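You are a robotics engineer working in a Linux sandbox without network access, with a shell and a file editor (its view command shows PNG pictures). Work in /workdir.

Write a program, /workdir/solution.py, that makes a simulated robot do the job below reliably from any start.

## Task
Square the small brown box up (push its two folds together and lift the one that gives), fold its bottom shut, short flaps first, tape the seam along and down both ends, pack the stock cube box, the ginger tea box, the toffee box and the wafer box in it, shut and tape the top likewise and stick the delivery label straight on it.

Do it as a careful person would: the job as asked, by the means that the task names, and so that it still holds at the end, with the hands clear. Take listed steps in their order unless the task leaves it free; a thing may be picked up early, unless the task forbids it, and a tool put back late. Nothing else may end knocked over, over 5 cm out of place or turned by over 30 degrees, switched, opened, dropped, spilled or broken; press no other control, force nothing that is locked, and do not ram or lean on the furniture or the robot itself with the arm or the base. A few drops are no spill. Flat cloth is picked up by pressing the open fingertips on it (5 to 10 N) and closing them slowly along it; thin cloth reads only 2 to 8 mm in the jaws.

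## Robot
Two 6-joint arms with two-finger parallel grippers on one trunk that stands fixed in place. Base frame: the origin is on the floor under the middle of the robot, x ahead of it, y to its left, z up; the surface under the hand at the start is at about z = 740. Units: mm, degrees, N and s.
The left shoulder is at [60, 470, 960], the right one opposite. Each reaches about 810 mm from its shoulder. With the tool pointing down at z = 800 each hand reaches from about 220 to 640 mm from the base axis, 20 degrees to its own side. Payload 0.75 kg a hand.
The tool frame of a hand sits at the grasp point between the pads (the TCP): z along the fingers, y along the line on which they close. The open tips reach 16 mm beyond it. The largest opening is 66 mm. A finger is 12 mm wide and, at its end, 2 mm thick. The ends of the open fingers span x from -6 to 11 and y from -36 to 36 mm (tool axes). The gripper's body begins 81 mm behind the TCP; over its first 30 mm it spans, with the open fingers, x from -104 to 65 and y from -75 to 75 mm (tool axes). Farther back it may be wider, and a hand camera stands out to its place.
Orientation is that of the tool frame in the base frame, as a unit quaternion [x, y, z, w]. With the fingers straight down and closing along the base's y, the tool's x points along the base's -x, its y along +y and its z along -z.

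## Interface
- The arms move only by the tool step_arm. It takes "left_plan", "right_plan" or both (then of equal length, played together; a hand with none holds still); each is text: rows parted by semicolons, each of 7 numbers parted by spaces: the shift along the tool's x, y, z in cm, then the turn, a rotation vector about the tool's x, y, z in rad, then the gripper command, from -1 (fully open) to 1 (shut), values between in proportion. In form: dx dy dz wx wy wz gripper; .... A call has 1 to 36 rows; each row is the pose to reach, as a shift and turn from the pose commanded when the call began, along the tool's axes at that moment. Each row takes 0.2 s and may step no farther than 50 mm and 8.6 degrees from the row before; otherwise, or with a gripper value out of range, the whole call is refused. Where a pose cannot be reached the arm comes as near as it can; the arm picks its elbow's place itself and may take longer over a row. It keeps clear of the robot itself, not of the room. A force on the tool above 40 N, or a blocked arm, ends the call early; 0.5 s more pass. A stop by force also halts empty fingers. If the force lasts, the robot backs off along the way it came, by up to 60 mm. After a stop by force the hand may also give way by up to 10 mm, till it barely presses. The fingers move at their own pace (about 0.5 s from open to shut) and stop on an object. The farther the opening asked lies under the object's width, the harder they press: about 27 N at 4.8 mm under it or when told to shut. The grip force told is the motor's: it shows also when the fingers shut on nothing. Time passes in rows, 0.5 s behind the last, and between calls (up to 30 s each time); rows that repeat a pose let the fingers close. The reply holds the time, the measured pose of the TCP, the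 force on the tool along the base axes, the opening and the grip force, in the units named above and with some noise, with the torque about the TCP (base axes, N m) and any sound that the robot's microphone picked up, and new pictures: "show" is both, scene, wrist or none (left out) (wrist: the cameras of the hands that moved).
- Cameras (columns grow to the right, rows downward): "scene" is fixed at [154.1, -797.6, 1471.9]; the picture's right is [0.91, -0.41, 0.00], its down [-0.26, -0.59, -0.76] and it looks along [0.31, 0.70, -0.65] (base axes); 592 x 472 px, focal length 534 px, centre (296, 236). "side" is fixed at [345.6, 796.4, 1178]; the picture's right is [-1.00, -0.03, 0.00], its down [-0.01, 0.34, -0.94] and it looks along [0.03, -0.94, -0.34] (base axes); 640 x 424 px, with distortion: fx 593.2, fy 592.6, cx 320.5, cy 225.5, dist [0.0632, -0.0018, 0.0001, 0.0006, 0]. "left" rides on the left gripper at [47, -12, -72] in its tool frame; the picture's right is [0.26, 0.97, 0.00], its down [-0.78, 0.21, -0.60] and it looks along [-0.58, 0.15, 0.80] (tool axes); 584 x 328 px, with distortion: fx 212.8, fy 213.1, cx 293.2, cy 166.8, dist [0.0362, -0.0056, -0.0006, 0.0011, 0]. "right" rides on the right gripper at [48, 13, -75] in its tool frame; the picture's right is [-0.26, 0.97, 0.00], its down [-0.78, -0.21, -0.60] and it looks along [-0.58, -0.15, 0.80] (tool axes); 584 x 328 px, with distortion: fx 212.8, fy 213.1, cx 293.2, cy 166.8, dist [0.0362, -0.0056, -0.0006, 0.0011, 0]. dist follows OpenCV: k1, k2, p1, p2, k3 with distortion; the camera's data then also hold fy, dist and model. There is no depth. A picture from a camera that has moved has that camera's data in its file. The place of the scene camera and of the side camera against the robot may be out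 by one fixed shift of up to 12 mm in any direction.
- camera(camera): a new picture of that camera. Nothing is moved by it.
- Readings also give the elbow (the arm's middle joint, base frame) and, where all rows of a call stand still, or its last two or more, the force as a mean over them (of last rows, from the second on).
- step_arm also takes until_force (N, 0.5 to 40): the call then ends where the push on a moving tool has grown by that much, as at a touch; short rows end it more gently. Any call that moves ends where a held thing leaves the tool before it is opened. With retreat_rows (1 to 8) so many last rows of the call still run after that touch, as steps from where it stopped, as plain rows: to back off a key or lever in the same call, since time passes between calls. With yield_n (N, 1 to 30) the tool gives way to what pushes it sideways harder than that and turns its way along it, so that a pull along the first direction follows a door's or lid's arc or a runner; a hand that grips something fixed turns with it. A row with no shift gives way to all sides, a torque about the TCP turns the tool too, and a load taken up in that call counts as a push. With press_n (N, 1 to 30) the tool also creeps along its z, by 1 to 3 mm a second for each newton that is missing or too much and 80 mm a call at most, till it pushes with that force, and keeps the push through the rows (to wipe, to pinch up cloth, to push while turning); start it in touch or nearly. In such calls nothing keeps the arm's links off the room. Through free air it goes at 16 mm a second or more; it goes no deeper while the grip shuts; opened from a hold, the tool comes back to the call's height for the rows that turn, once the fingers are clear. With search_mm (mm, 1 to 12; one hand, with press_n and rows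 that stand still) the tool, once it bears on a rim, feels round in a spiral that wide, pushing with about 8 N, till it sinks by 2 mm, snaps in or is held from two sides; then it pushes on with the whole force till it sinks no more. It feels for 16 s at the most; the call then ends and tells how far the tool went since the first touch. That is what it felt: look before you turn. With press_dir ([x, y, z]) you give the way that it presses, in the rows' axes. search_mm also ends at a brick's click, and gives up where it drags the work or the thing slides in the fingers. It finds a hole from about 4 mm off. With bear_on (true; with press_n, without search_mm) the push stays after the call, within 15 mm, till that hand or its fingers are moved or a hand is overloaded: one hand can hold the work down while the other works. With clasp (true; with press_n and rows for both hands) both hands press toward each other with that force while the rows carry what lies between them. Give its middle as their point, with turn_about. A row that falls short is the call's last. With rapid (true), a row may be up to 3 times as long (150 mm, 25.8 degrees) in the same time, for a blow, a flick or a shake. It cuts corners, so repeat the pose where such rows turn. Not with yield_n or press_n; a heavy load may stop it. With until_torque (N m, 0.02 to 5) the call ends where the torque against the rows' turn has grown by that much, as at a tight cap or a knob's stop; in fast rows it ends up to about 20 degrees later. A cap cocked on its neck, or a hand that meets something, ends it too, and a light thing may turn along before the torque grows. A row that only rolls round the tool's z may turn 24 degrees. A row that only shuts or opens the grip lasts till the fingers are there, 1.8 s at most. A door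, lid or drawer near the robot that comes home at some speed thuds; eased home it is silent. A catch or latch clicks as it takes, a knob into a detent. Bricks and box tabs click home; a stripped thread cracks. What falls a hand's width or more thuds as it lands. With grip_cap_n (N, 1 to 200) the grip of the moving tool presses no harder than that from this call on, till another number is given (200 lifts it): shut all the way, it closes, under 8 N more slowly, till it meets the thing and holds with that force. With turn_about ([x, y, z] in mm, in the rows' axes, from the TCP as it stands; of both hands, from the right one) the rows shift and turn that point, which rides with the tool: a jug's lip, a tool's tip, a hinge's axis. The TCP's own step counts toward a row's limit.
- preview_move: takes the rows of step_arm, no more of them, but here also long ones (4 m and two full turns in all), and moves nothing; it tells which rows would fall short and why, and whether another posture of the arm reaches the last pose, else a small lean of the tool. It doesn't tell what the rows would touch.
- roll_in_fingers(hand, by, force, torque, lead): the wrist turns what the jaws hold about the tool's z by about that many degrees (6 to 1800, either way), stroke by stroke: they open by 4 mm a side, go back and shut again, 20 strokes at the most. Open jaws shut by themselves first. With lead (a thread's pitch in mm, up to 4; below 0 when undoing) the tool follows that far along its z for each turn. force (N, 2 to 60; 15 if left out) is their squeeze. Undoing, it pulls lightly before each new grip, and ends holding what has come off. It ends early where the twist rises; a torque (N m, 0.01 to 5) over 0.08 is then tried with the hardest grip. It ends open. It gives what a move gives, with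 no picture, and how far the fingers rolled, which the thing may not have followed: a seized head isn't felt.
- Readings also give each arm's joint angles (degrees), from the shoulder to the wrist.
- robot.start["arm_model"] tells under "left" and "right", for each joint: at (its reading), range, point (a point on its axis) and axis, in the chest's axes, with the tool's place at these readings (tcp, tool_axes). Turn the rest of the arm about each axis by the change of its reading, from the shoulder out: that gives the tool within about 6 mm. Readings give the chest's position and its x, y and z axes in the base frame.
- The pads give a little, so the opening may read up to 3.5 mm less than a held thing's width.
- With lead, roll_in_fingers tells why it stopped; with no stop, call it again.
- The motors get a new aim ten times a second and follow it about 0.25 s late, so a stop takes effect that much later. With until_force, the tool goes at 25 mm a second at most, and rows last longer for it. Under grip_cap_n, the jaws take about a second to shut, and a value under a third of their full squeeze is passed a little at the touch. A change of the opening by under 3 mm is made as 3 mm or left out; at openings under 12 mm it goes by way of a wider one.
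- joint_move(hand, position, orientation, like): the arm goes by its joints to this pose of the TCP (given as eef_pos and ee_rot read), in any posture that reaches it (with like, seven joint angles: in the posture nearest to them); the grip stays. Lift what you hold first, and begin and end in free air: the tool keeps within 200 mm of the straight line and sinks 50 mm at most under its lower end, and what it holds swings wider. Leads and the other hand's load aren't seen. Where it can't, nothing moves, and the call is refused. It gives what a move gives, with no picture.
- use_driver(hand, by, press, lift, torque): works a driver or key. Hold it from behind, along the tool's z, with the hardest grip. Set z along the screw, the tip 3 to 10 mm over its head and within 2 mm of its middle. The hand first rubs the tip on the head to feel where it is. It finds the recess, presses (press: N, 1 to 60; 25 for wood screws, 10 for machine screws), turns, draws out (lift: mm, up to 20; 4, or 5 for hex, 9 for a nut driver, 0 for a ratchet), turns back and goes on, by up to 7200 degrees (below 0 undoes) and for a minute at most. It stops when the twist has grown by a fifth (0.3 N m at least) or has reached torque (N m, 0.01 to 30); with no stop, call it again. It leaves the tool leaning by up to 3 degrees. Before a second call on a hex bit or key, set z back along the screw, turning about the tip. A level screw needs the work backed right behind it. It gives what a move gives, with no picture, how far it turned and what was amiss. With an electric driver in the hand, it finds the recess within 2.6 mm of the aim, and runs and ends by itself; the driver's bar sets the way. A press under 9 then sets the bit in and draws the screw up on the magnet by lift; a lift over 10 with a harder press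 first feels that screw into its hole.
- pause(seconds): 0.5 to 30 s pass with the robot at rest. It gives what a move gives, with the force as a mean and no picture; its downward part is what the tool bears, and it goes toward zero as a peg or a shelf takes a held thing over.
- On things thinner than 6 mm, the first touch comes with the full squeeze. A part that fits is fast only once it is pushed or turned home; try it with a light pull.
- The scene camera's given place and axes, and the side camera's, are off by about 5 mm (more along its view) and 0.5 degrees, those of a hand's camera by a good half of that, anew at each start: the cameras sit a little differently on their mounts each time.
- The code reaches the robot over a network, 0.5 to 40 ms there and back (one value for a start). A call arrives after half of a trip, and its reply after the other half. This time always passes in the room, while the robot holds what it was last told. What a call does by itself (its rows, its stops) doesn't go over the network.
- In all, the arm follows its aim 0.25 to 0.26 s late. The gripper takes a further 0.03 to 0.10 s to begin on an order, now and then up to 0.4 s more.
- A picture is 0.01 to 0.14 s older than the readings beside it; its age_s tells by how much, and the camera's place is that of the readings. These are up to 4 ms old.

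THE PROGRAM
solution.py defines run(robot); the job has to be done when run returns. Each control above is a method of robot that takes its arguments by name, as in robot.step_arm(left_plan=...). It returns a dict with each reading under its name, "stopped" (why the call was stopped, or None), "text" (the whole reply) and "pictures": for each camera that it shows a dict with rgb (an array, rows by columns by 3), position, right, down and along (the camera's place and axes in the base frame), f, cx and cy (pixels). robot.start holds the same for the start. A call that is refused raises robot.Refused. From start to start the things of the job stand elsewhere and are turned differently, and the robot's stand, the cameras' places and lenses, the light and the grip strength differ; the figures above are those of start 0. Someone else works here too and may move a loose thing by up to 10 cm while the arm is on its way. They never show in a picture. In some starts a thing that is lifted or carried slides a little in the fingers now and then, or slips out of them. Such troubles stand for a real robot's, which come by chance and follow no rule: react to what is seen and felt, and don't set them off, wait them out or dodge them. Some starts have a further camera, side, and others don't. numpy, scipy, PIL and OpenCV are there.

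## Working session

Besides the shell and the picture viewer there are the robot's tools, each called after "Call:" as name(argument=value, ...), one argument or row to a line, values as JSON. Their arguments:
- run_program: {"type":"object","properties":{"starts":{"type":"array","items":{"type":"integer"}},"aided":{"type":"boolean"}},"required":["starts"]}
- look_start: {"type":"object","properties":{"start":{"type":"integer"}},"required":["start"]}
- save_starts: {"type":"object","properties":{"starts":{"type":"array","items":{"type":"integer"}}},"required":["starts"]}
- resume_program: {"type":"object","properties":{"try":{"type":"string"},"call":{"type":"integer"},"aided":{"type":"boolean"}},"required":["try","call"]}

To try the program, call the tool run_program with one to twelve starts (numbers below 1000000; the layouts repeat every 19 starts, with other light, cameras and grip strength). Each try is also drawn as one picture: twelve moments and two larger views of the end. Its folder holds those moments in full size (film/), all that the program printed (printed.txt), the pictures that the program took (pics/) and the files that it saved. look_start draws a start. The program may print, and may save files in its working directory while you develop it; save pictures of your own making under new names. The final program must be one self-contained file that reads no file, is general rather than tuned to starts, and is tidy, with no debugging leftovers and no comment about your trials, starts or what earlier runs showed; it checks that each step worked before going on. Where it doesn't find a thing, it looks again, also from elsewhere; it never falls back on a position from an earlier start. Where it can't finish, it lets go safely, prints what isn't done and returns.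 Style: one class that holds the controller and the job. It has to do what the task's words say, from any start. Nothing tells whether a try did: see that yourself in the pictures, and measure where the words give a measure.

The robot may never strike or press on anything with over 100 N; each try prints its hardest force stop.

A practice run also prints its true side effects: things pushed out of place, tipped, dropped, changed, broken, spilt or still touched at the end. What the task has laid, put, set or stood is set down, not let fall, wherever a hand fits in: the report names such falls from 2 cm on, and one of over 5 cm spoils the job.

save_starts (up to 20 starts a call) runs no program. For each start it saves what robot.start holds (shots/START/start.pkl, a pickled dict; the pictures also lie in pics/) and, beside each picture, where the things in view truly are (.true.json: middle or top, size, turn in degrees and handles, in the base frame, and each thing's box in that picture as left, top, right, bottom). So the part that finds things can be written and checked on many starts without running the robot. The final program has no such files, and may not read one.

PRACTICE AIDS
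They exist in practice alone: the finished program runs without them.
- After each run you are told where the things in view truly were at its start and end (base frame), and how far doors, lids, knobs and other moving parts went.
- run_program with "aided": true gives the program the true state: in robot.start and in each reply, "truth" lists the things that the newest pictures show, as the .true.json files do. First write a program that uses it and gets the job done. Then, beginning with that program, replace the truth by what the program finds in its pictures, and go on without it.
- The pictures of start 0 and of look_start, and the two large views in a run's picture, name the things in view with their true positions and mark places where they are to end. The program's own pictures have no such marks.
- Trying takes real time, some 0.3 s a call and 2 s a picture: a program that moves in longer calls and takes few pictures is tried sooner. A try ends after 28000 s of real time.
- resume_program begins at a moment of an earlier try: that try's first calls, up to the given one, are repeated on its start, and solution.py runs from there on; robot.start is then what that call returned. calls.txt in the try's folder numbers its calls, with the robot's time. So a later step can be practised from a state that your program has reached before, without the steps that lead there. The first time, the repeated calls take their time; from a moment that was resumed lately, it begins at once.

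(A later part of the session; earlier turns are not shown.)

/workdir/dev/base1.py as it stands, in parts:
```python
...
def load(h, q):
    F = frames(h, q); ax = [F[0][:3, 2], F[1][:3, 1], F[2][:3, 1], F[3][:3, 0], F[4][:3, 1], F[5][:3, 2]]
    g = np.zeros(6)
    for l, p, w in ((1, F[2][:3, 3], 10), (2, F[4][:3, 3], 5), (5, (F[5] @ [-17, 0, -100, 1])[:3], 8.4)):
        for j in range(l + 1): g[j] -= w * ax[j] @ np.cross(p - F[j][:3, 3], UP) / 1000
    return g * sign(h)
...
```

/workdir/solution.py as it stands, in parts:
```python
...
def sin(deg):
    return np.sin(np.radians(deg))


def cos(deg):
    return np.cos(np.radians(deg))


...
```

```bash
cd /workdir && for n in 14 15 20 21 23 24 25; do echo "#### e$n"; cat exp/e$n.py; done; cat tools/dry2.py tools/ld.py
```

```text
#### e14
def run(robot):
    s = which(robot); b = Dev(robot, s); load_truth(b, s)
    t = b.truth[BOX]; F = pose([*t['centre'][:2], TABLE], rot(UP, t['yaw'])) @ pose([-110, 0, 0])
    b.solids['box'] = [block(F, [0, -127, 0], [370, 127, 13])]
    tilt = 6
    L = lambda x, z, lam, y, side: F @ tip([x, y, z], axes(lean(EX, lam), x=side * EY)) @ pose([-2.5, 0, 0])
    R = lambda x, z, y, side: F @ tip([x, y, z], axes(lean(-EX, tilt), y=side * EX)) @ pose([-2.5, -33 * side, 0])
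    b.opening['left'] = 0
    cl, pl = best(b, 'left', itertools.product((-30, 0, 30), (1, -1)), lambda *c: [L(-10, 40, 30, *c), L(-10, 1, 30, *c), L(10, 1, 30, *c), L(50, 25, 42, *c)], cost=lambda y, s: abs(y) / 50)
    cr, pr = best(b, 'right', itertools.product((-35, 0, 35), (1, -1)), lambda *c: [R(378, 60, *c), R(378, 8, *c), R(330, 110, *c), R(270, 150, *c), R(160, 110, *c)], cost=lambda y, s: abs(y) / 50)
    b.travel('left', pl[0]); b.travel('right', pr[0])
    z0 = 12.2 - 66 * sin(tilt)
    b.move({'left': L(-10, -1, 30, *cl), 'right': R(378, z0 - 1, *cr)}, mm=8); b.snap('scene'); b.tell('down')
    b.move({'left': L(10, -1, 30, *cl), 'right': R(360, z0 - 1, *cr)}, mm=3); b.tell('push')
    b.move({'right': [R(210 + 150 * cos(a), 3.5 + 146 * sin(a), *cr) for a in (6, 12, 20, 30)]}, mm=4); b.tell('arc 30')
    b.move({'right': [R(213 + 150 * cos(a), 3.5 + 146 * sin(a), *cr) for a in (45, 60)]}, mm=8); b.tell('arc 60')
    A = lambda a, sh, r: R(220 + sh + r * cos(a), 0 + r * sin(a), *cr)
    b.move({'right': [A(75, 22, 148), A(90, 48, 146)], 'left': [L(32, 10, 36, *cl), L(51, 25, 43, *cl)]}, mm=6); b.tell('90')
    b.move({'right': A(90, 50, 135)}, mm=5); b.tell('press')
    b.move({'left': [L(20, 30, 43, *cl), L(-60, 110, 43, *cl), L(-130, 170, 40, *cl)]}, mm=15); b.snap('scene'); b.tell('left off'); b.mark('half')
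    for a in (105, 120, 135):
        b.move({'right': A(a, 50 + (a - 90) / 8, 135 + (a - 90) / 6)}, mm=8); b.tell('over', 'r')
    b.snap('scene'); b.mark('over')
    b.move({'right': [A(a, 55, 152) for a in range(125, 89, -7)] + [R(300, 160, *cr), R(320, 200, *cr)]}, mm=8); b.snap('scene'); b.tell('free', 'r'); b.mark('free')
    print(inv(F) @ b.true_box(2))
#### e15
def run(robot):
    b = Dev(robot, 14, resume=('024_start14', 'free'))
    # lying: z toward the robot (bottom flaps), RIGHT side up
    L = pose([389, -158, 817.5], axes(-EX, y=-UP))
    b.solids['box'] = box_solids(L)
    grip = lambda lam, side: pose([-7, 0, 0]) @ hinge(RIGHT) @ pose([0, 0, 30], rot(EY, -18)) @ tip([0, 0, 0], axes(lean(-EY, lam), y=side * EX))
    B = pose([385, -150, 867])
    high = lambda T, z: pose([*T[:2, 3], z], T[:3, :3])
    carry = [high(L, 880), high(between(L, B, .4), 935), high(B, 925), high(B, 866)]
    c, p = best(b, 'right', itertools.product((15, 22, 30, 37), (1, -1)), lambda *c: [back(L @ grip(*c), 70), L @ grip(*c)], ('arm',), lambda *c: 0 if b.ways('right', [L @ grip(*c)] + [T @ grip(*c) for T in carry]) else 99)
    b.travel('right', p[0]); b.move({'right': L @ grip(*c)}, mm=12); b.jaws('right', 0); b.snap('scene'); b.tell('pinched', 'r')
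    for T, k in zip(carry, (0, .5, 1, 1)):
        b.move({'right': T @ between(grip(*c), hinge(RIGHT) @ tip([0, 0, 30], axes(lean(-EY, c[0]), y=c[1] * EX)), k)}, mm=12, deg=4); b.snap('scene'); b.tell('carry', 'r', [BOX])
    b.jaws('right', 50); b.move({'right': back(b.aim('right'), 80)}); b.snap('scene'); b.tell('stood', 'r'); b.mark('stood')
    B = true_B(b) if hasattr(robot, 'camera') else B
    up = [0, 0, 0, 0]
    for f in (NEAR, FAR):
        b.solids['box'] = box_solids(B, up)
        P = lambda a, r, side: shifted(B @ hinge(f, a) @ tip([0, 0, r], axes(-UP, y=side * EX)), -UP * min(a / 4, 4))
        c, p = best(b, 'right', [(1,), (-1,)], lambda *c: [P(0, 90, *c), P(0, 45, *c), P(30, 45, *c), P(58, 45, *c)])
        b.travel('right', p[0]); b.move({'right': P(0, 45, *c)}, mm=12); b.jaws('right', 0); b.tell('pinched', 'r')
        b.move({'right': [P(a, 45, *c) for a in (10, 20, 30, 40, 50, 58)]}); b.snap('scene'); b.tell('bent', 'r', [BOX])
        b.move({'right': [P(a, 45, *c) for a in (48, 38, 28)]}); b.jaws('right', 30); b.move({'right': P(28, 105, *c)}); b.opening['right'] = 0
        Q = lambda d, z: B @ hinge(f) @ tip([d, 0, z], axes(-UP, y=c[0] * EX))
        b.move({'right': [Q(22, 85), Q(24, 60)]}); b.tell('before', 'r', [BOX])
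        for d, z in ((32, 28), (34, 0), (32, -15), (29, -28)):
            b.move({'right': Q(d, z)}, mm=8); b.tell('press', 'r', [BOX])
        b.snap('scene'); b.move({'right': Q(30, 110)}); b.jaws('right', 50); b.snap('scene'); b.tell('off', 'r', [BOX]); up[f] = 70
        b.mark('short%d' % f)
        B = true_B(b) if hasattr(robot, 'camera') else B
#### e20
def flank(B, f, a, t, s, side, sink=0, r=77, reach=22):
    """closed jaws, tool tilted inward by t, the flank on the flap's edge (or the tip on its face)"""
    H = hinge(f); R = hinge(f, t)[:3, :3] @ axes(-UP, y=side * EX)
    u = max(a, t + 23)
    p = np.array([r * sin(a), s, r * cos(a)]) - reach * np.array([sin(u), 0, cos(u)]) + 4.5 * np.array([-cos(u), 0, sin(u)])
    return B @ tip(apply(H, p) - sink * UP, R)
def run(robot):
    b = Dev(robot, 14, resume=('025_start14', 'stood')); live = hasattr(robot, 'camera')
    B = true_B(b); up = [0, 0, 0, 0]
    def fold(f, s):
        b.solids['box'] = box_solids(B, up); b.opening['right'] = 0
        def script(side, end):
            S = [flank(B, f, a, 36, s, side, k) for a, k in ((0, -40), (0, -4), (3, 8), (15, 8), (30, 6), (45, 5), (60, 4))] + [flank(B, f, 76, 18, s, side, 3, 76)]
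            return S + ([flank(B, f, 91, -15, s, side, 3, 74)] if f == RIGHT else [flank(B, f, a, end, s, side, 2, r) for a, r in ((92, 72), (112, 68), (130, 66))])
        c, p = best(b, 'right', itertools.product((1, -1), (0, 10)), script, cost=lambda s, e: e / 20)
        S = script(*c); b.travel('right', p[0]); b.move({'right': S[1]}, mm=15)
        for T in (S[2:4], S[4:7], S[7:]):
            b.move({'right': T}, mm=7); b.tell('fold', 'r', [BOX])
        return S
    for f in (NEAR, FAR):
        S = fold(f, 0)
        b.move({'right': [S[-3], shifted(S[-3], 100 * UP)]}); b.snap('scene'); b.tell('off', 'r', [BOX]); up[f] = 68
        B = true_B(b) if live else B
    b.mark('shorts'); b.solids['box'] = box_solids(B, up); b.opening['left'] = 66; b.opening['right'] = 66
    def LP(a, psi, sink):
        R = hinge(LEFT)[:3, :3] @ axes(lean(EX, 90 - psi), x=UP)
        return B @ pose(apply(hinge(LEFT, a), [0, 0, 76]) - sink * UP, R) @ pose([13.5, 0, 6])
    L = [LP(0, 12, -35), LP(0, 12, -4), LP(3, 12, 9), LP(15, 13, 9), LP(30, 16, 7), LP(45, 19, 6), LP(60, 23, 5), LP(76, 27, 4), LP(92, 31, 4)]
    Q = lambda x, z: B @ tip([x, -36, 48.75 + z], axes(lean(EX, 25), x=EY), 33)
    S = [Q(52, 120), Q(52, 30), Q(48, -6)]
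    b.reach('right', S); b.move({'right': S[1]}); b.move({'right': S[2]}, mm=6); b.tell('hold', 'r', [BOX])
    b.reach('left', L); b.snap('left'); b.move({'left': L[1]}, mm=15)
    for T in (L[2:4], L[4:6]):
        b.move({'left': T}, mm=7); b.tell('left flap', 'l', [BOX])
    b.move({'right': [shifted(S[-1], 30 * UP), back(shifted(S[-1], 30 * UP), 100)]}); b.move({'left': L[6:]}, mm=7); b.snap('scene'); b.tell('left shut', 'l', [BOX])
    b.move({'left': [L[-2], L[-3], LP(50, 20, -20), shifted(LP(50, 30, -60), 110 * EY)]}); b.snap('left'); b.tell('off', 'l', [BOX]); up = [90, 45, 90, 0]
    b.mark('leftshut'); B = true_B(b, 4) if live else B
    S = fold(RIGHT, -55); b.snap('scene'); b.mark('shut'); B = true_B(b) if live else B
    V = lambda a, z, side: B @ tip(apply(hinge(LEFT, a), [-3, 5, 56]) + z * UP, rot(UP, 38) @ axes(lean(-EY, 48), y=side * EX), 33 * side)
    vs = lambda side: [V(40, 40, side), V(40, 2, side), V(60, 0, side), V(75, 0, side), V(90, -2, side)]
    c, p = best(b, 'left', [(1,), (-1,)], vs, ('box',)); b.travel('left', p[0]); b.move({'left': vs(*c)[1:]}, mm=7); b.tell('both', 'lr', [BOX])
    b.move({'right': shifted(S[-1], [0, -60, 100])}); b.tell('left holds', 'l', [BOX]); b.mark('holds')
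    b.snap('scene'); b.snap('left'); b.snap('right')
    for z in (-8, -16): b.move({'left': V(90, z, *c)}); b.tell('left presses', 'l', [BOX])
#### e21
def run(robot):
    b = Dev(robot, 14, resume=('032_start14', 'leftshut')); live = hasattr(robot, 'camera')
    B = true_B(b, 4); up = [90, 41, 90, 0]; f = RIGHT; s = -55
    b.move({'left': shifted(b.aim('left'), [-30, 130, 30])})
    b.solids['box'] = box_solids(B, up); b.opening['right'] = 0
    script = lambda side: [flank(B, f, a, 36, s, side, k) for a, k in ((0, -40), (0, -4), (3, 8), (15, 8), (30, 6), (45, 5), (60, 4))] + [flank(B, f, 76, 18, s, side, 3, 76), flank(B, f, 91, -15, s, side, 8, 74)]
    c, p = best(b, 'right', [(1,), (-1,)], script); S = script(*c); b.travel('right', p[0]); b.move({'right': S[1]}, mm=15); b.move({'right': S[2:]}, mm=7); b.snap('scene'); b.tell('fold', 'r', [BOX])
    B = true_B(b) if live else B
    V = lambda a, z, side: B @ tip(apply(hinge(LEFT, a), [-3, 5, 56]) + z * UP, rot(UP, 38) @ axes(lean(-EY, 48), y=side * EX), 33 * side)
    vs = lambda side: [V(40, 40, side), V(40, 2, side), V(60, -2, side), V(75, -5, side), V(90, -16, side)]
    c, p = best(b, 'left', [(1,), (-1,)], vs, ('box',)); b.travel('left', p[0]); b.move({'left': vs(*c)[1:]}, mm=7); b.tell('both', 'lr', [BOX])
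    b.move({'right': shifted(S[-1], [0, -60, 100])}); b.snap('scene'); b.tell('left holds', 'l', [BOX]); b.B = B = true_B(b) if live else B
    b.solids['box'] = box_solids(B, [90] * 4); b.mark('holds')
    G = b.G; b.opening['right'] = 44
    grip = lambda side: tip([-31, -18, -18], axes(lean(EX, 19), y=side * EY))
    tape = lambda side: [gun_at(B, *a) @ grip(side) for a in ((160, 60, 85), (126, 0, 85), (126, 65, 85), (0, 65, 80), (-126, 65, 60), (-126, -20, 42), (-140, -20, 80))]
    for side in (1, -1): print(side, [(round(b.ease(p)), np.degrees(p[[0, len(p) // 2, -1]]).astype(int).tolist()) for p in b.ways('right', tape(side))])
    H = grip(-1); b.H = H
    b.reach('right', [shifted(G @ H, 90 * UP), G @ H]); b.snap('right'); b.tell('over gun', 'r', [GUN])
    b.move({'right': G @ H}, mm=12); b.jaws('right', 0); b.snap('right'); b.tell('grip', 'r', [GUN])
    b.load['right'] = np.r_[inv(H)[:3, 3], 3.5]; del b.solids[GUN]
    b.held['right'] = np.array([[*apply(inv(H), p[:3]), p[3]] for p in [(35, 11, 0, 58), (95, -25, 0, 36), (135, -42, 0, 32), (-70, -18, -5, 24), (-105, -18, -5, 24), (-138, -18, -5, 24)]])
    b.move({'right': shifted(G @ H, 120 * UP)}, mm=8); b.snap('right'); b.tell('lift', 'r', [GUN]); b.mark('gun')
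    b.reach("right", tape(-1)[:6], pace=.6); b.snap('right'); b.snap('scene'); b.snap('left'); b.tell('hang', 'r', [GUN]); print('gun should be', (b.at('right') @ inv(H))[:3, 3]); b.mark('hang')
#### e23
def gunpose(b):
    t = b.truth[GUN]; c = np.array(t['centre'], float); h = np.array(t['handles'], float).ravel()[:3] - c; Bi = inv(b.B)
    h = Bi[:3, :3] @ h; phi = math.degrees(math.atan2(h[2], -h[0])) + 11; r = apply(Bi, c) + axes(-EY, x=EX * cos(phi) - UP * sin(phi)) @ ROLLER
    return 'phi %.0f roller %s' % (phi, r.round()) if t['n'] == b.n else ''
def run(robot):
    b = Dev(robot, 14, resume=('033_start14', 'hang')); live = hasattr(robot, 'camera')
    B, H = b.B, b.H; b.load['right'][3] = 4.5
    g = lambda *a: gun_at(B, *a) @ H
    b.move({'left': shifted(b.aim('left'), -10 * UP)})
    b.move({'right': [g(150, 10, 85)]}, mm=12)
    for phi, x in ((85, 110), (85, 102), (100, 116), (100, 106), (108, 106)):
        b.move({'right': [g(140, 10, phi), g(138, -20, phi)]}, mm=12); b.move({'right': g(x, -20, phi)}, mm=5); b.tell('press %d %d ' % (phi, x) + gunpose(b), 'r', [BOX])
        b.move({'right': g(x, 25, phi)}, mm=6); b.tell('roll ' + gunpose(b), 'r', [BOX])
        if 'rip' in b.reading['text'].replace('grip', ''): break
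    b.mark('rolled')
    for x, z in ((116, 48), (116, 58), (105, 60), (45, 60)):
        b.move({'right': g(x, z, 85)}, mm=6); b.tell('roll ' + gunpose(b), 'r', [BOX])
    b.mark('half')
    b.move({'left': back(b.aim('left'), 120)})
    lookat(b, 'left', apply(B, [100, 0, 50]), [(-.7, -1, -.5), (-.5, -1, -.5)])
#### e24
def run(robot):
    b = Dev(robot, 14, resume=('035_start14', 'rolled')); live = hasattr(robot, 'camera')
    B, H = b.B, b.H
    g = lambda *a: gun_at(B, *a) @ H
    roller = lambda: apply(inv(B) @ b.at('right') @ inv(H), ROLLER).round()
    def go(*P, mm=6):
        b.move({'right': [g(*p, 3) for p in P]}, mm=mm, deg=3); b.tell('%s fk%s ' % (P[-1], roller()) + gunpose(b), 'r', [BOX])
    go((112, 74, 85)); go((100, 62, 85)); go((45, 62, 85))
    b.mark('half')
    W = lambda z: B @ tip([40, 56, 53.5 + z], axes(lean(-EY, 55), y=EX), 0)
    b.move({'left': [shifted(b.aim('left'), 45 * UP), W(25), W(-22)]}, mm=10); b.tell('left', 'l', [BOX])
    go((0, 62, 80)); go((-60, 62, 65)); go((-105, 62, 45)); b.mark('corner'); b.snap('left')
    go((-126, 62, 40)); go((-122, 50, 40), (-114, 40, 40)); go((-114, -15, 40)); b.mark('down'); b.snap('side')
    for phi in (48, 56, 64, 72): go((-114, -15, phi))
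    b.snap('side'); go((-150, -15, 72)); b.snap('side'); go((-150, 20, 72)); b.mark('cut')
    b.move({'left': back(b.aim('left'), 120)})
    lookat(b, 'left', apply(B, [-113, 0, 30]), [(.7, -1, -.5), (.5, -1, -.5), (.5, -1, -1)])
#### e25
def run(robot):
    b = Dev(robot, 14, resume=('036_start14', 'corner')); live = hasattr(robot, 'camera')
    B, H = b.B, b.H
    g = lambda *a: gun_at(B, *a) @ H
    roller = lambda: apply(inv(B) @ b.at('right') @ inv(H), ROLLER).round()
    def go(*P, mm=6):
        b.move({'right': [g(*p, 3) for p in P]}, mm=mm, deg=3); b.tell('%s fk%s ' % (P[-1], roller()) + gunpose(b), 'r', [BOX])
    go((-122, 62, 40), (-120, 50, 40), (-114, 40, 40), (-114, 12, 40)); b.mark('down')
    for phi in (48, 56, 64, 72): go((-114, 10, phi)); b.snap('side')
    go((-150, 10, 72)); b.snap('side'); go((-160, 40, 72)); b.mark('cut')
    b.move({'left': back(b.aim('left'), 120)})
    lookat(b, 'left', apply(B, [-113, 0, 30]), [(.7, -1, -.5), (.5, -1, -.5), (.5, -1, -1)])
import sys,pickle,numpy as np,os,traceback,time
ns={};exec(compile(open('/workdir/solution.py').read(),'/workdir/solution.py','exec'),ns);B=ns['Dev'];SIDE=ns['SIDE']
class R:
    class Refused(Exception):pass
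    start=pickle.load(open('/workdir/shots/%s/start.pkl'%(sys.argv[1] if len(sys.argv)>1 else 14),'rb'))
def call(s,control,**a):
    r=dict(s.reading);r['text']='clock';r['stopped']=None;r.pop('truth',None);n=0
    for h in SIDE:
        r[h+'_joint angles']=np.insert(np.degrees(s.wanted[h]),2,0)
        if h+'_plan' in a:
            A=np.array([[0]*7]+[[float(v) for v in x.split()] for x in a[h+'_plan'].split(';')]);n=len(A)
            Rr=ns['Rotation'].from_rotvec(A[:,3:6]);d=np.linalg.norm(np.diff(A[:,:3],axis=0),axis=1).max()*10;t=np.degrees((Rr[:-1].inv()*Rr[1:]).magnitude()).max()
            if d>50 or t>8.6: print('STEP TOO LONG',h,d,t)
    r['clock']+=.2*n+.3;s.reading=r;return r
B.call=call;B.snap=lambda *a,**k:None;B.mark=lambda s,n:None
last=[None]
def tell(s,tag,hands='lr',things=()):
    t=' '.join('%s %s c%d'%(h[0],np.degrees(s.wanted[h]).round().astype(int),s.clearance(h,s.wanted[h],('box',))[0]) for h in SIDE if h[0] in hands)
    if t and t!=last[0]: print(tag,'t%d'%s.reading['clock'],' '.join(t.split()))
    last[0]=t
B.tell=tell;t0=time.time()
try: ns['run'](R())
except ns['Trouble'] as e: print('ERR',e,[f.lineno for f in traceback.extract_tb(sys.exc_info()[2])],traceback.extract_tb(sys.exc_info()[2])[1].line)
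print('cpu %.1f'%(time.time()-t0))
import sys,pickle,glob
exec(''.join(open(f).read() for f in sorted(glob.glob('/workdir/src/[a-y]_*.py'))+['/workdir/dev/dev.py']))
def state(run,name):
    b=Dev.__new__(Dev);b.__dict__.update(pickle.load(open('/workdir/runs/%s/%s.pkl'%(run,name),'rb')));return b
```

```bash
cd /workdir && for n in 26 28 29 30 31; do echo "#### e$n"; cat exp/e$n.py; done; cat tools/lay.py tools/crop.py tools/mont.py
```

```text
#### e26
def clasp(B, h, z, pitch, gap, x):
    s = SIDE[h]; return B @ tip([0, s * (78.5 + gap), z], axes(lean(-s * EY, 90 - pitch), x=x))
def run(robot):
    b = Dev(robot, 14, resume=('037_start14', 'cut')); live = hasattr(robot, 'camera')
    B, H, G = b.B, b.H, b.G
    b.move({'left': back(b.aim('left'), 120)})
    b.reach('right', [shifted(G @ H, 80 * UP), G @ H], pace=.7); b.settle('right'); b.tell('over', 'r', [GUN]); b.move({'right': shifted(G @ H, -2 * UP)}, mm=8); b.tell('down', 'r', [GUN])
    b.load['right'] *= 0; b.jaws('right', 44); b.held['right'] = np.zeros((0, 4)); b.gun_solids(14); b.move({'right': shifted(G @ H, 90 * UP)}); b.tell('gun back', 'r', [GUN]); b.mark('taped')
    B = true_B(b, 9) if live else B
    E = pose([375, -240, 792.75]); b.opening = {h: 66 for h in SIDE}
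    def script(h, turn):
        S = [clasp(B, h, -15, 22, g, UP) for g in (40, 8, -8)]
        for k in range(13):
            S.append(clasp(pose([385, -190, 935], between(B, E, k / 12)[:3, :3] @ rot(EY, turn * 15 * k)), h, -15, 22 * cos(15 * k), -8, UP))
        return S + [clasp(shifted(E, dz * UP) @ OVER, h, -15, -22, g, UP) for g, dz in ((-8, 20), (-8, -3), (30, 0))]
    for turn in (1, -1): print(turn, [[(round(b.ease(p)), round(b.clearance(h, p, ('box', 'arm')).min()), np.degrees(p[[0, -1]]).astype(int).tolist()) for p in b.ways(h, script(h, turn))] for h in SIDE])
    turn = max((1, -1), key=lambda t: min(max([b.ease(p) for p in b.ways(h, script(h, t))] + [-99]) for h in SIDE))
    S = {h: script(h, turn) for h in SIDE}
    for h in SIDE: b.reach(h, S[h])
    b.move({h: S[h][1] for h in SIDE}, mm=12); b.settle('left', 'right'); b.tell('near', 'lr', [BOX])
    for a, c, mm in ((2, 3, 4), (3, 4, 12), (4, 10, 12), (10, 16, 12), (16, 17, 15), (17, 18, 5), (18, 19, 8)):
        b.move({h: S[h][a:c] for h in SIDE}, mm=mm, deg=6); b.tell('flip %d' % c, 'lr', [BOX])
    b.snap('scene'); B = true_B(b) if live else E; b.B = B; b.solids['box'] = box_solids(B, lower=[90] * 4); b.mark('flipped')
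    def sp(h, a, up=0):
        s = SIDE[h]; edge = apply(hinge(2 - s, a), [0, 0, 77])
        return B @ tip(edge + 14 * lean(-s * EY, 68) + 6 * lean(-s * EY, 158) + up * UP, axes(lean(-s * EY, 50), x=-UP))
    S = {h: [sp(h, 0, 40), sp(h, 0, 4), sp(h, -3, -6), sp(h, -20, -6), sp(h, -40, -4), sp(h, -58, -3), sp(h, -35, 5), sp(h, -20, 50)] for h in SIDE}
    for h in SIDE: b.reach(h, S[h])
    for a, c, mm in ((1, 2, 12), (2, 4, 7), (4, 6, 7), (6, 8, 15)):
        b.move({h: S[h][a:c] for h in SIDE}, mm=mm, deg=6); b.tell('spread %d' % c, 'lr', [BOX])
    b.snap('scene'); b.B = true_B(b) if live else E; b.mark('spread')
#### e28
def run(robot):
    b = Dev(robot, 14, resume=('038_start14', 'taped')); live = hasattr(robot, 'camera')
    B = true_B(b, 9)
    E = pose([370, -235, 792.75]); b.opening = {'left': 0, 'right': 66}
    def script(h, turn):
        s = SIDE[h]
        def at(F, a, gap):
            F = F @ pose(R=rot(EY, turn * a))
            if h == 'right': return F @ tip([0, s * (78.5 + gap), -22], axes(lean(-s * EY, 90 - 9 * cos(a)), x=UP))
            return F @ tip([0, s * (78.5 + gap), -22], rot(EY, -turn * a) @ axes(lean(-s * EY, 82), x=rot(EY, turn * (a - 100)) @ -UP))
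        S = [at(B, 0, g) for g in (40, 8, -6)] + [at(pose([385, -190, 940], between(B, E, k / 12)[:3, :3]), 15 * k, -6) for k in range(13)]
        return S + [at(shifted(E, dz * UP), 180, g) for g, dz in ((-6, 20), (-6, 0), (30, 0))]
    for turn in (1, -1): print(turn, [[(round(b.ease(p)), round(b.clearance(h, p, ('box', 'arm')).min())) for p in b.ways(h, script(h, turn))] for h in SIDE])
    turn = max((1, -1), key=lambda t: min(max([b.ease(p) for p in b.ways(h, script(h, t))] + [-99]) for h in SIDE))
    S = {h: script(h, turn) for h in SIDE}
    for h in SIDE: b.reach(h, S[h])
    b.snap('side')
    b.move({h: S[h][1] for h in SIDE}, mm=12); b.settle('left', 'right'); b.tell('near', 'lr', [BOX])
    for a, c, mm in ((2, 3, 4), (3, 4, 12), (4, 10, 12), (10, 16, 12), (16, 17, 15), (17, 18, 5), (18, 19, 8)):
        b.move({h: S[h][a:c] for h in SIDE}, mm=mm, deg=6); b.tell('flip %d' % c, 'lr', [BOX])
        if c == 16: b.snap('side')
        if live and c in (4, 16) and b.truth[BOX]['centre'][2] < 900: return
    b.snap('scene'); B = true_B(b) if live else E; b.B = B; b.solids['box'] = box_solids(B, lower=[90] * 4); b.mark('flipped')
    def sp(h, a, up=0):
        s = SIDE[h]; edge = apply(hinge(2 - s, a), [0, 0, 77])
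        return B @ tip(edge + 14 * lean(-s * EY, 68) + 6 * lean(-s * EY, 158) + up * UP, axes(lean(-s * EY, 50), x=-UP))
    S = {h: [sp(h, 0, 40), sp(h, 0, 4), sp(h, -3, -6), sp(h, -20, -6), sp(h, -40, -4), sp(h, -58, -3), sp(h, -35, 5), sp(h, -20, 50)] for h in SIDE}
    b.opening['left'] = 66
    for h in SIDE: b.reach(h, S[h])
    for a, c, mm in ((1, 2, 12), (2, 4, 7), (4, 6, 7), (6, 8, 15)):
        b.move({h: S[h][a:c] for h in SIDE}, mm=mm, deg=6); b.tell('spread %d' % c, 'lr', [BOX])
    b.snap('scene'); b.B = true_B(b) if live else E; b.mark('spread')
#### e29
LAB = 'delivery label'
def run(robot):
    b = Dev(robot, 14, resume=('038_start14', 'taped')); live = hasattr(robot, 'camera')
    B = b.B = true_B(b, 9); b.opening = {'left': 26, 'right': 66}
    L = pose([545, 180, 815.3]); H = tip([-43, 0, 0], rot(UP, -15) @ axes(lean(EX, 72), y=UP))
    T = B @ pose([0, 30, 53.5])
    S = [shifted(L @ H, [-45, 0, 2]), L @ H, shifted(L @ H, [-15, 0, 12]), shifted(L @ H, [-50, 0, 30]), shifted(L @ H, [-110, 0, 70])]
    b.reach('left', S); b.settle('left'); b.snap('left'); b.move({'left': S[1]}, mm=6); b.snap('left'); b.jaws('left', 0); b.snap('left'); b.tell('pinch', 'l', [LAB])
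    for P in S[2:]: b.move({'left': P}, mm=6); b.snap('scene'); b.tell('pull', 'l', [LAB, 'label feeder'])
    b.snap('left'); b.mark('label')
    A = lambda z: T @ about([-43, 0, z], EY, 12) @ shifted(H, z * UP)
    b.reach('left', [A(70), A(3)], pace=.6); b.settle('left')
    lookat(b, 'right', apply(T, [0, 0, 20]), [(0, 1, -.4), (.2, 1, -.4)], (200,)); b.tell('over', 'l', [LAB]); b.mark('over')
    for z in (25, 3): b.move({'left': A(z)}, mm=6); b.snap('right'); b.tell('low', 'l', [LAB])
    b.mark('low')
#### e30
LAB = 'delivery label'
def run(robot):
    b = Dev(robot, 14, resume=('041_start14', 'low')); live = hasattr(robot, 'camera')
    B = b.B
    H = tip([-43, 0, 0], rot(UP, -15) @ axes(lean(EX, 72), y=UP)); T = B @ pose([0, 30, 53.5])
    A = lambda z: T @ about([-43, 0, z], EY, 24) @ shifted(H, z * UP)
    b.move({'left': A(8)}, mm=5, deg=3); b.snap('right'); b.tell('low', 'l', [LAB])
    b.opening['right'] = 30
    W = lambda x, y, z: T @ tip([x, y, z], axes(lean(-EX, 15), y=EY))
    W2 = lambda x, y, z: T @ tip([x, y, z], axes(lean(-EX, 15), y=-EY))
    W = max((W, W2), key=lambda W: max([min(b.ease(p), 15) + min(b.clearance('right', p, ('box',)).min(), 60) for p in b.ways('right', [W(38, 0, 30), W(38, 0, -8)])] + [-99]))
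    b.reach('right', [W(38, 0, 30), W(38, 0, -8), W(-50, 0, -8)]); b.move({'right': W(38, 0, -6)}, mm=6); b.tell('press', 'lr', [LAB]); b.mark('pressed')
    b.opening['left'] = 14; b.move({'left': [A(10), A(13), A(13)]}); b.tell('open', 'l', [LAB]); b.snap('right')
    b.move({'left': back(A(13), 22)}, mm=4); b.tell('out', 'l', [LAB, BOX]); b.snap('right')
    b.move({'left': shifted(back(A(13), 100), 100 * EY)}); b.tell('away', 'l', [LAB, BOX]); b.snap('right')
    b.move({'right': W(-50, 0, -6)}, mm=8); b.tell('wiped', 'r', [LAB, BOX]); b.snap('right')
    b.move({'right': W(-50, 0, 60)}); b.snap('right'); b.snap('scene'); b.tell('off', 'r', [LAB, BOX]); b.mark('wiped')
#### e31
LAB = 'delivery label'
def run(robot):
    b = Dev(robot, 14, resume=('041_start14', 'low')); live = hasattr(robot, 'camera')
    B = b.B
    H = tip([-43, 0, 0], rot(UP, -15) @ axes(lean(EX, 72), y=UP)); T = B @ pose([0, 30, 53.5])
    A = lambda z: T @ about([-43, 0, z], EY, 20) @ shifted(H, z * UP)
    b.move({'left': A(70)}, mm=6, deg=3); b.snap('right'); b.tell('up', 'l', [LAB, BOX])
    b.opening['right'] = 30
    W = lambda x, y, z: T @ tip([x, y, z], axes(lean(-EX, 15), y=EY))
    b.reach('right', [W(48, 0, 30), W(38, 0, -8), W(-50, 0, -8)])
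    for z in (0, -3, -7):
        b.move({'left': A(14)}, mm=6); b.move({'right': W(42, 0, z)}, mm=6); b.tell('press', 'r', [LAB]); b.move({'right': W(48, 0, 30)})
        b.move({'left': shifted(A(60), [0, 0, 0])}, mm=6); b.snap('right'); b.tell('up', 'l', [LAB, BOX])
import sys,glob; sys.path.insert(0,'tools')
from gunv import *
def truth(s):
    T={}
    for f in glob.glob('shots/%d/pics/*.true.json'%s):
        for t in [v for v in json.load(open(f)).values() if isinstance(v,list)][0]: T[t['name']]=t
    return T
if __name__=='__main__':
  ims=[]
  for s in range(19):
    st=pickle.load(open('shots/%d/start.pkl'%s,'rb'));p=st['pictures']['scene'];k=.3
    W=pose([0,0,740],rot(UP,-90))
    im=rectify(p,campose(p),W,(-520,760),(60,900),k,step=200,gam=.9)
    px=lambda P:np.c_[(-P[:,1]+520)*k,(900-P[:,0])*k].astype(np.int32)
    for n,t in truth(s).items():
        if 'size' in t and 'centre' in t:
            a,b=t['size'][0]/2,t['size'][1]/2;c=np.array([[-a,-b,0],[a,-b,0],[a,b,0],[-a,b,0]])
            if n==BOX:c=np.array([[-110,-127,0],[260,-127,0],[260,127,0],[-110,127,0]])
            cv2.polylines(im,[px(tf(pose(t['centre'],rot(UP,t['yaw'])),c))],True,(0,0,255),1)
    cv2.putText(im,str(s),(5,20),0,.7,(0,255,255),2);ims.append(im)
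  mont(ims,4,'view/a.png')
# crop.py cols half scale files...: crops round the projected point (default the work place) using the .pk camera
import sys,pickle,numpy as np,cv2,os
sys.path.insert(0,'/workdir/tools')
from mont import mont
cols,half,sc=int(sys.argv[1]),int(sys.argv[2]),float(sys.argv[3]);P=np.array(eval(os.environ.get('P','385,-150,900')));ims=[]
for f in sys.argv[4:]:
    p=pickle.load(open(f[:-4]+'.pk','rb'))['p'];d=P-p['position'];z=d@p['along'];u=int(p['cx']+p['f']*(d@p['right'])/z);v=int(p['cy']+p['f']*(d@p['down'])/z)
    im=np.pad(p['rgb'][:,:,::-1],((400,400),(400,400),(0,0)))[400+v-half:400+v+half,400+u-half:400+u+half]
    ims.append(cv2.resize((255*(im/255.)**.75).astype(np.uint8),None,fx=sc,fy=sc,interpolation=cv2.INTER_CUBIC))
mont(ims,cols,'/workdir/view/a.png',labels=[os.path.basename(f)[:-4] for f in sys.argv[4:]])
import sys,pickle,numpy as np,cv2
def mont(ims,cols,out,scale=1.0,labels=None):
    h=max(i.shape[0] for i in ims);w=max(i.shape[1] for i in ims)
    rows=(len(ims)+cols-1)//cols
    M=np.zeros((rows*h,cols*w,3),np.uint8)
    for k,i in enumerate(ims):
        i=i.copy()
        if labels: cv2.putText(i,str(labels[k]),(5,20),0,0.6,(0,255,255),2)
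        M[k//cols*h:k//cols*h+i.shape[0],k%cols*w:k%cols*w+i.shape[1]]=i
    if scale!=1: M=cv2.resize(M,None,fx=scale,fy=scale,interpolation=cv2.INTER_AREA if scale<1 else cv2.INTER_CUBIC)
    cv2.imwrite(out,M)
if __name__=='__main__':
    out=sys.argv[1];cols=int(sys.argv[2]);sc=float(sys.argv[3]);fs=sys.argv[4:]
    mont([cv2.imread(f) for f in fs],cols,out,sc,[f.split('/')[-1][:-4] if 'shots' not in f else f.split('/')[1] for f in fs])
```

```bash
cd /workdir && cat > /tmp/t.py <<'E'
import glob,json,numpy as np,math,pickle
def truth(s):
    T={}
    for f in glob.glob('shots/%d/pics/*.true.json'%s):
        for t in json.load(open(f))['things']: T[t['name']]=t
    return T
BOX='small brown box'
loc = {'': (110, 0), ' left wall': (75, 0), ' back wall': (260, 0), ' right wall': (295, 0), ' left top flap': (75, 85), ' left bottom flap': (75, -85), ' right top flap': (295, 85), ' right bottom flap': (295, -85), ' front top flap': (110, 88.7), ' front bottom flap': (110, -88.7), ' back top flap': (260, 88.7), ' back bottom flap': (260, -88.7)}
for s in range(19):
    T=truth(s)
    A = np.array([v for k, v in loc.items() if BOX + k in T]); B = np.array([T[BOX + k]['centre'][:2] for k in loc if BOX + k in T])
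    a = A - A.mean(0); b = B - B.mean(0); th=math.atan2((a[:, 0] * b[:, 1] - a[:, 1] * b[:, 0]).sum(), (a * b).sum());R=np.array([[math.cos(th),-math.sin(th)],[math.sin(th),math.cos(th)]])
    c=B.mean(0)+R@(np.array([185,0])-A.mean(0))
    print(s,'flat %d,%d,%d'%(*c,math.degrees(th)),*['%s %d,%d,%d'%(n.split()[-2][:3] if ' ' in n else n[:3],*t['centre'][:2],t['yaw']) for n,t in T.items() if not n.startswith(BOX) and 'centre' in t and 'yaw' in t])
T=truth(14)
for n,t in T.items():
    if not n.startswith(BOX+' '): print(n,{k:v for k,v in t.items() if k not in('name','box')})
E
python3 /tmp/t.py
```

```text
0 flat 492,-274,-52 cub 340,80,-7 tea 362,188,-79 tof 470,8,137 waf 443,196,-95 del 559,233,-60 lab 582,246,-60
1 flat 400,-195,-64 cub 301,81,11 tea 289,215,27 tof 429,60,164 waf 425,203,168 del 573,167,-78
2 flat 357,-271,-111 cub 398,-23,-160 tea 384,144,-175 tof 347,271,96 waf 610,-57,-71 del 572,94,-84
3 flat 346,-191,-97 cub 529,57,93 tea 285,196,4 tof 396,128,-12 waf 391,269,-67 del 520,202,-76
4 flat 403,-230,-87 cub 257,144,-22 tea 259,260,14 tof 431,62,32 waf 412,204,-18 del 546,127,-71 lab 570,135,-71
5 flat 341,-228,-74 cub 264,54,-14 tea 252,188,-7 tof 401,119,4 waf 391,267,-93 del 526,86,-72 lab 551,94,-72
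6 flat 324,-264,-114 cub 252,14,0 tea 346,242,15 tof 355,-10,-8 waf 325,135,126 del 493,44,-73 lab 518,51,-73
7 flat 332,-226,-79 cub 330,60,-93 tea 304,259,74 tof 448,64,-40 waf 456,219,21 del 598,136,-113 lab 622,126,-113
8 flat 434,-221,-73 cub 296,34,16 tea 241,159,-3 tof 415,35,-84 waf 404,218,154 del 540,58,-55 lab 561,73,-55
9 flat 412,-179,-84 cub 408,68,171 tea 328,271,85 tof 442,170,96 waf 589,260,-172 del 610,132,-111
10 flat 396,-225,-73 cub 352,87,-107 tea 336,238,-14 tof 447,103,51 waf 561,-25,-152 del 570,118,-63
11 flat 376,-165,-107 cub 231,85,1 tea 359,99,164 tof 330,294,-62 waf 295,193,-5 del 482,155,-61 lab 505,167,-61
12 flat 380,-236,-85 cub 292,-3,175 tea 338,165,-4 tof 424,55,36 waf 282,277,164 del 543,120,-65
13 flat 392,-307,-106 cub 299,-30,-13 tea 273,90,53 tof 449,-18,66 waf 518,146,-11 del 596,19,-91
14 flat 389,-150,-90 cub 315,94,-118 tea 398,232,8 tof 455,147,-86 waf 436,321,7 del 545,180,-90 lab 571,180,-90
15 flat 287,-263,-76 cub 253,12,117 tea 280,212,-116 tof 389,-7,-14 waf 370,105,-82 del 529,-11,-86 lab 555,-9,-86 tap 414,-553,21
16 flat 396,-245,-80 cub 573,-47,-34 tea 416,98,-3 tof 485,173,-11 waf 441,8,174 del 642,94,-89
17 flat 418,-204,-123 cub 283,-21,27 tea 271,144,-119 tof 459,93,177 waf 428,205,154 del 566,138,-107 lab 590,130,-107
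18 flat 395,-244,-91 cub 330,8,-89 tea 351,223,-37 tof 477,22,29 waf 470,142,71 del 614,124,-114
small brown box {'centre': [390.0, -75.0, 742.0], 'size': [220.0, 101.0, 4.0], 'yaw': -90.0, 'tilt': 0, 'foot_top_z': [740.0, 743.0]}
stock cube box {'centre': [315.0, 94.0, 755.0], 'size': [75.0, 48.0, 30.0], 'yaw': -118.0, 'tilt': 0, 'foot_top_z': [740.0, 770.0]}
ginger tea box {'centre': [398.0, 232.0, 760.0], 'size': [80.0, 52.0, 40.0], 'yaw': 8.0, 'tilt': 0, 'foot_top_z': [740.0, 780.0]}
toffee box {'centre': [455.0, 147.0, 756.0], 'size': [78.0, 50.0, 32.0], 'yaw': -86.0, 'tilt': 0, 'foot_top_z': [740.0, 772.0]}
wafer box {'centre': [436.0, 321.0, 759.0], 'size': [80.0, 54.0, 38.0], 'yaw': 7.0, 'tilt': 0, 'foot_top_z': [740.0, 778.0]}
delivery label {'centre': [545.0, 180.0, 815.0], 'size': [76.0, 114.0, 0.0], 'yaw': -90.0, 'tilt': 0, 'foot_top_z': [814.0, 816.0]}
label feeder {'centre': [571.0, 180.0, 777.0], 'size': [120.0, 118.0, 75.0], 'yaw': -90.0, 'tilt': 0, 'foot_top_z': [740.0, 815.0]}
```

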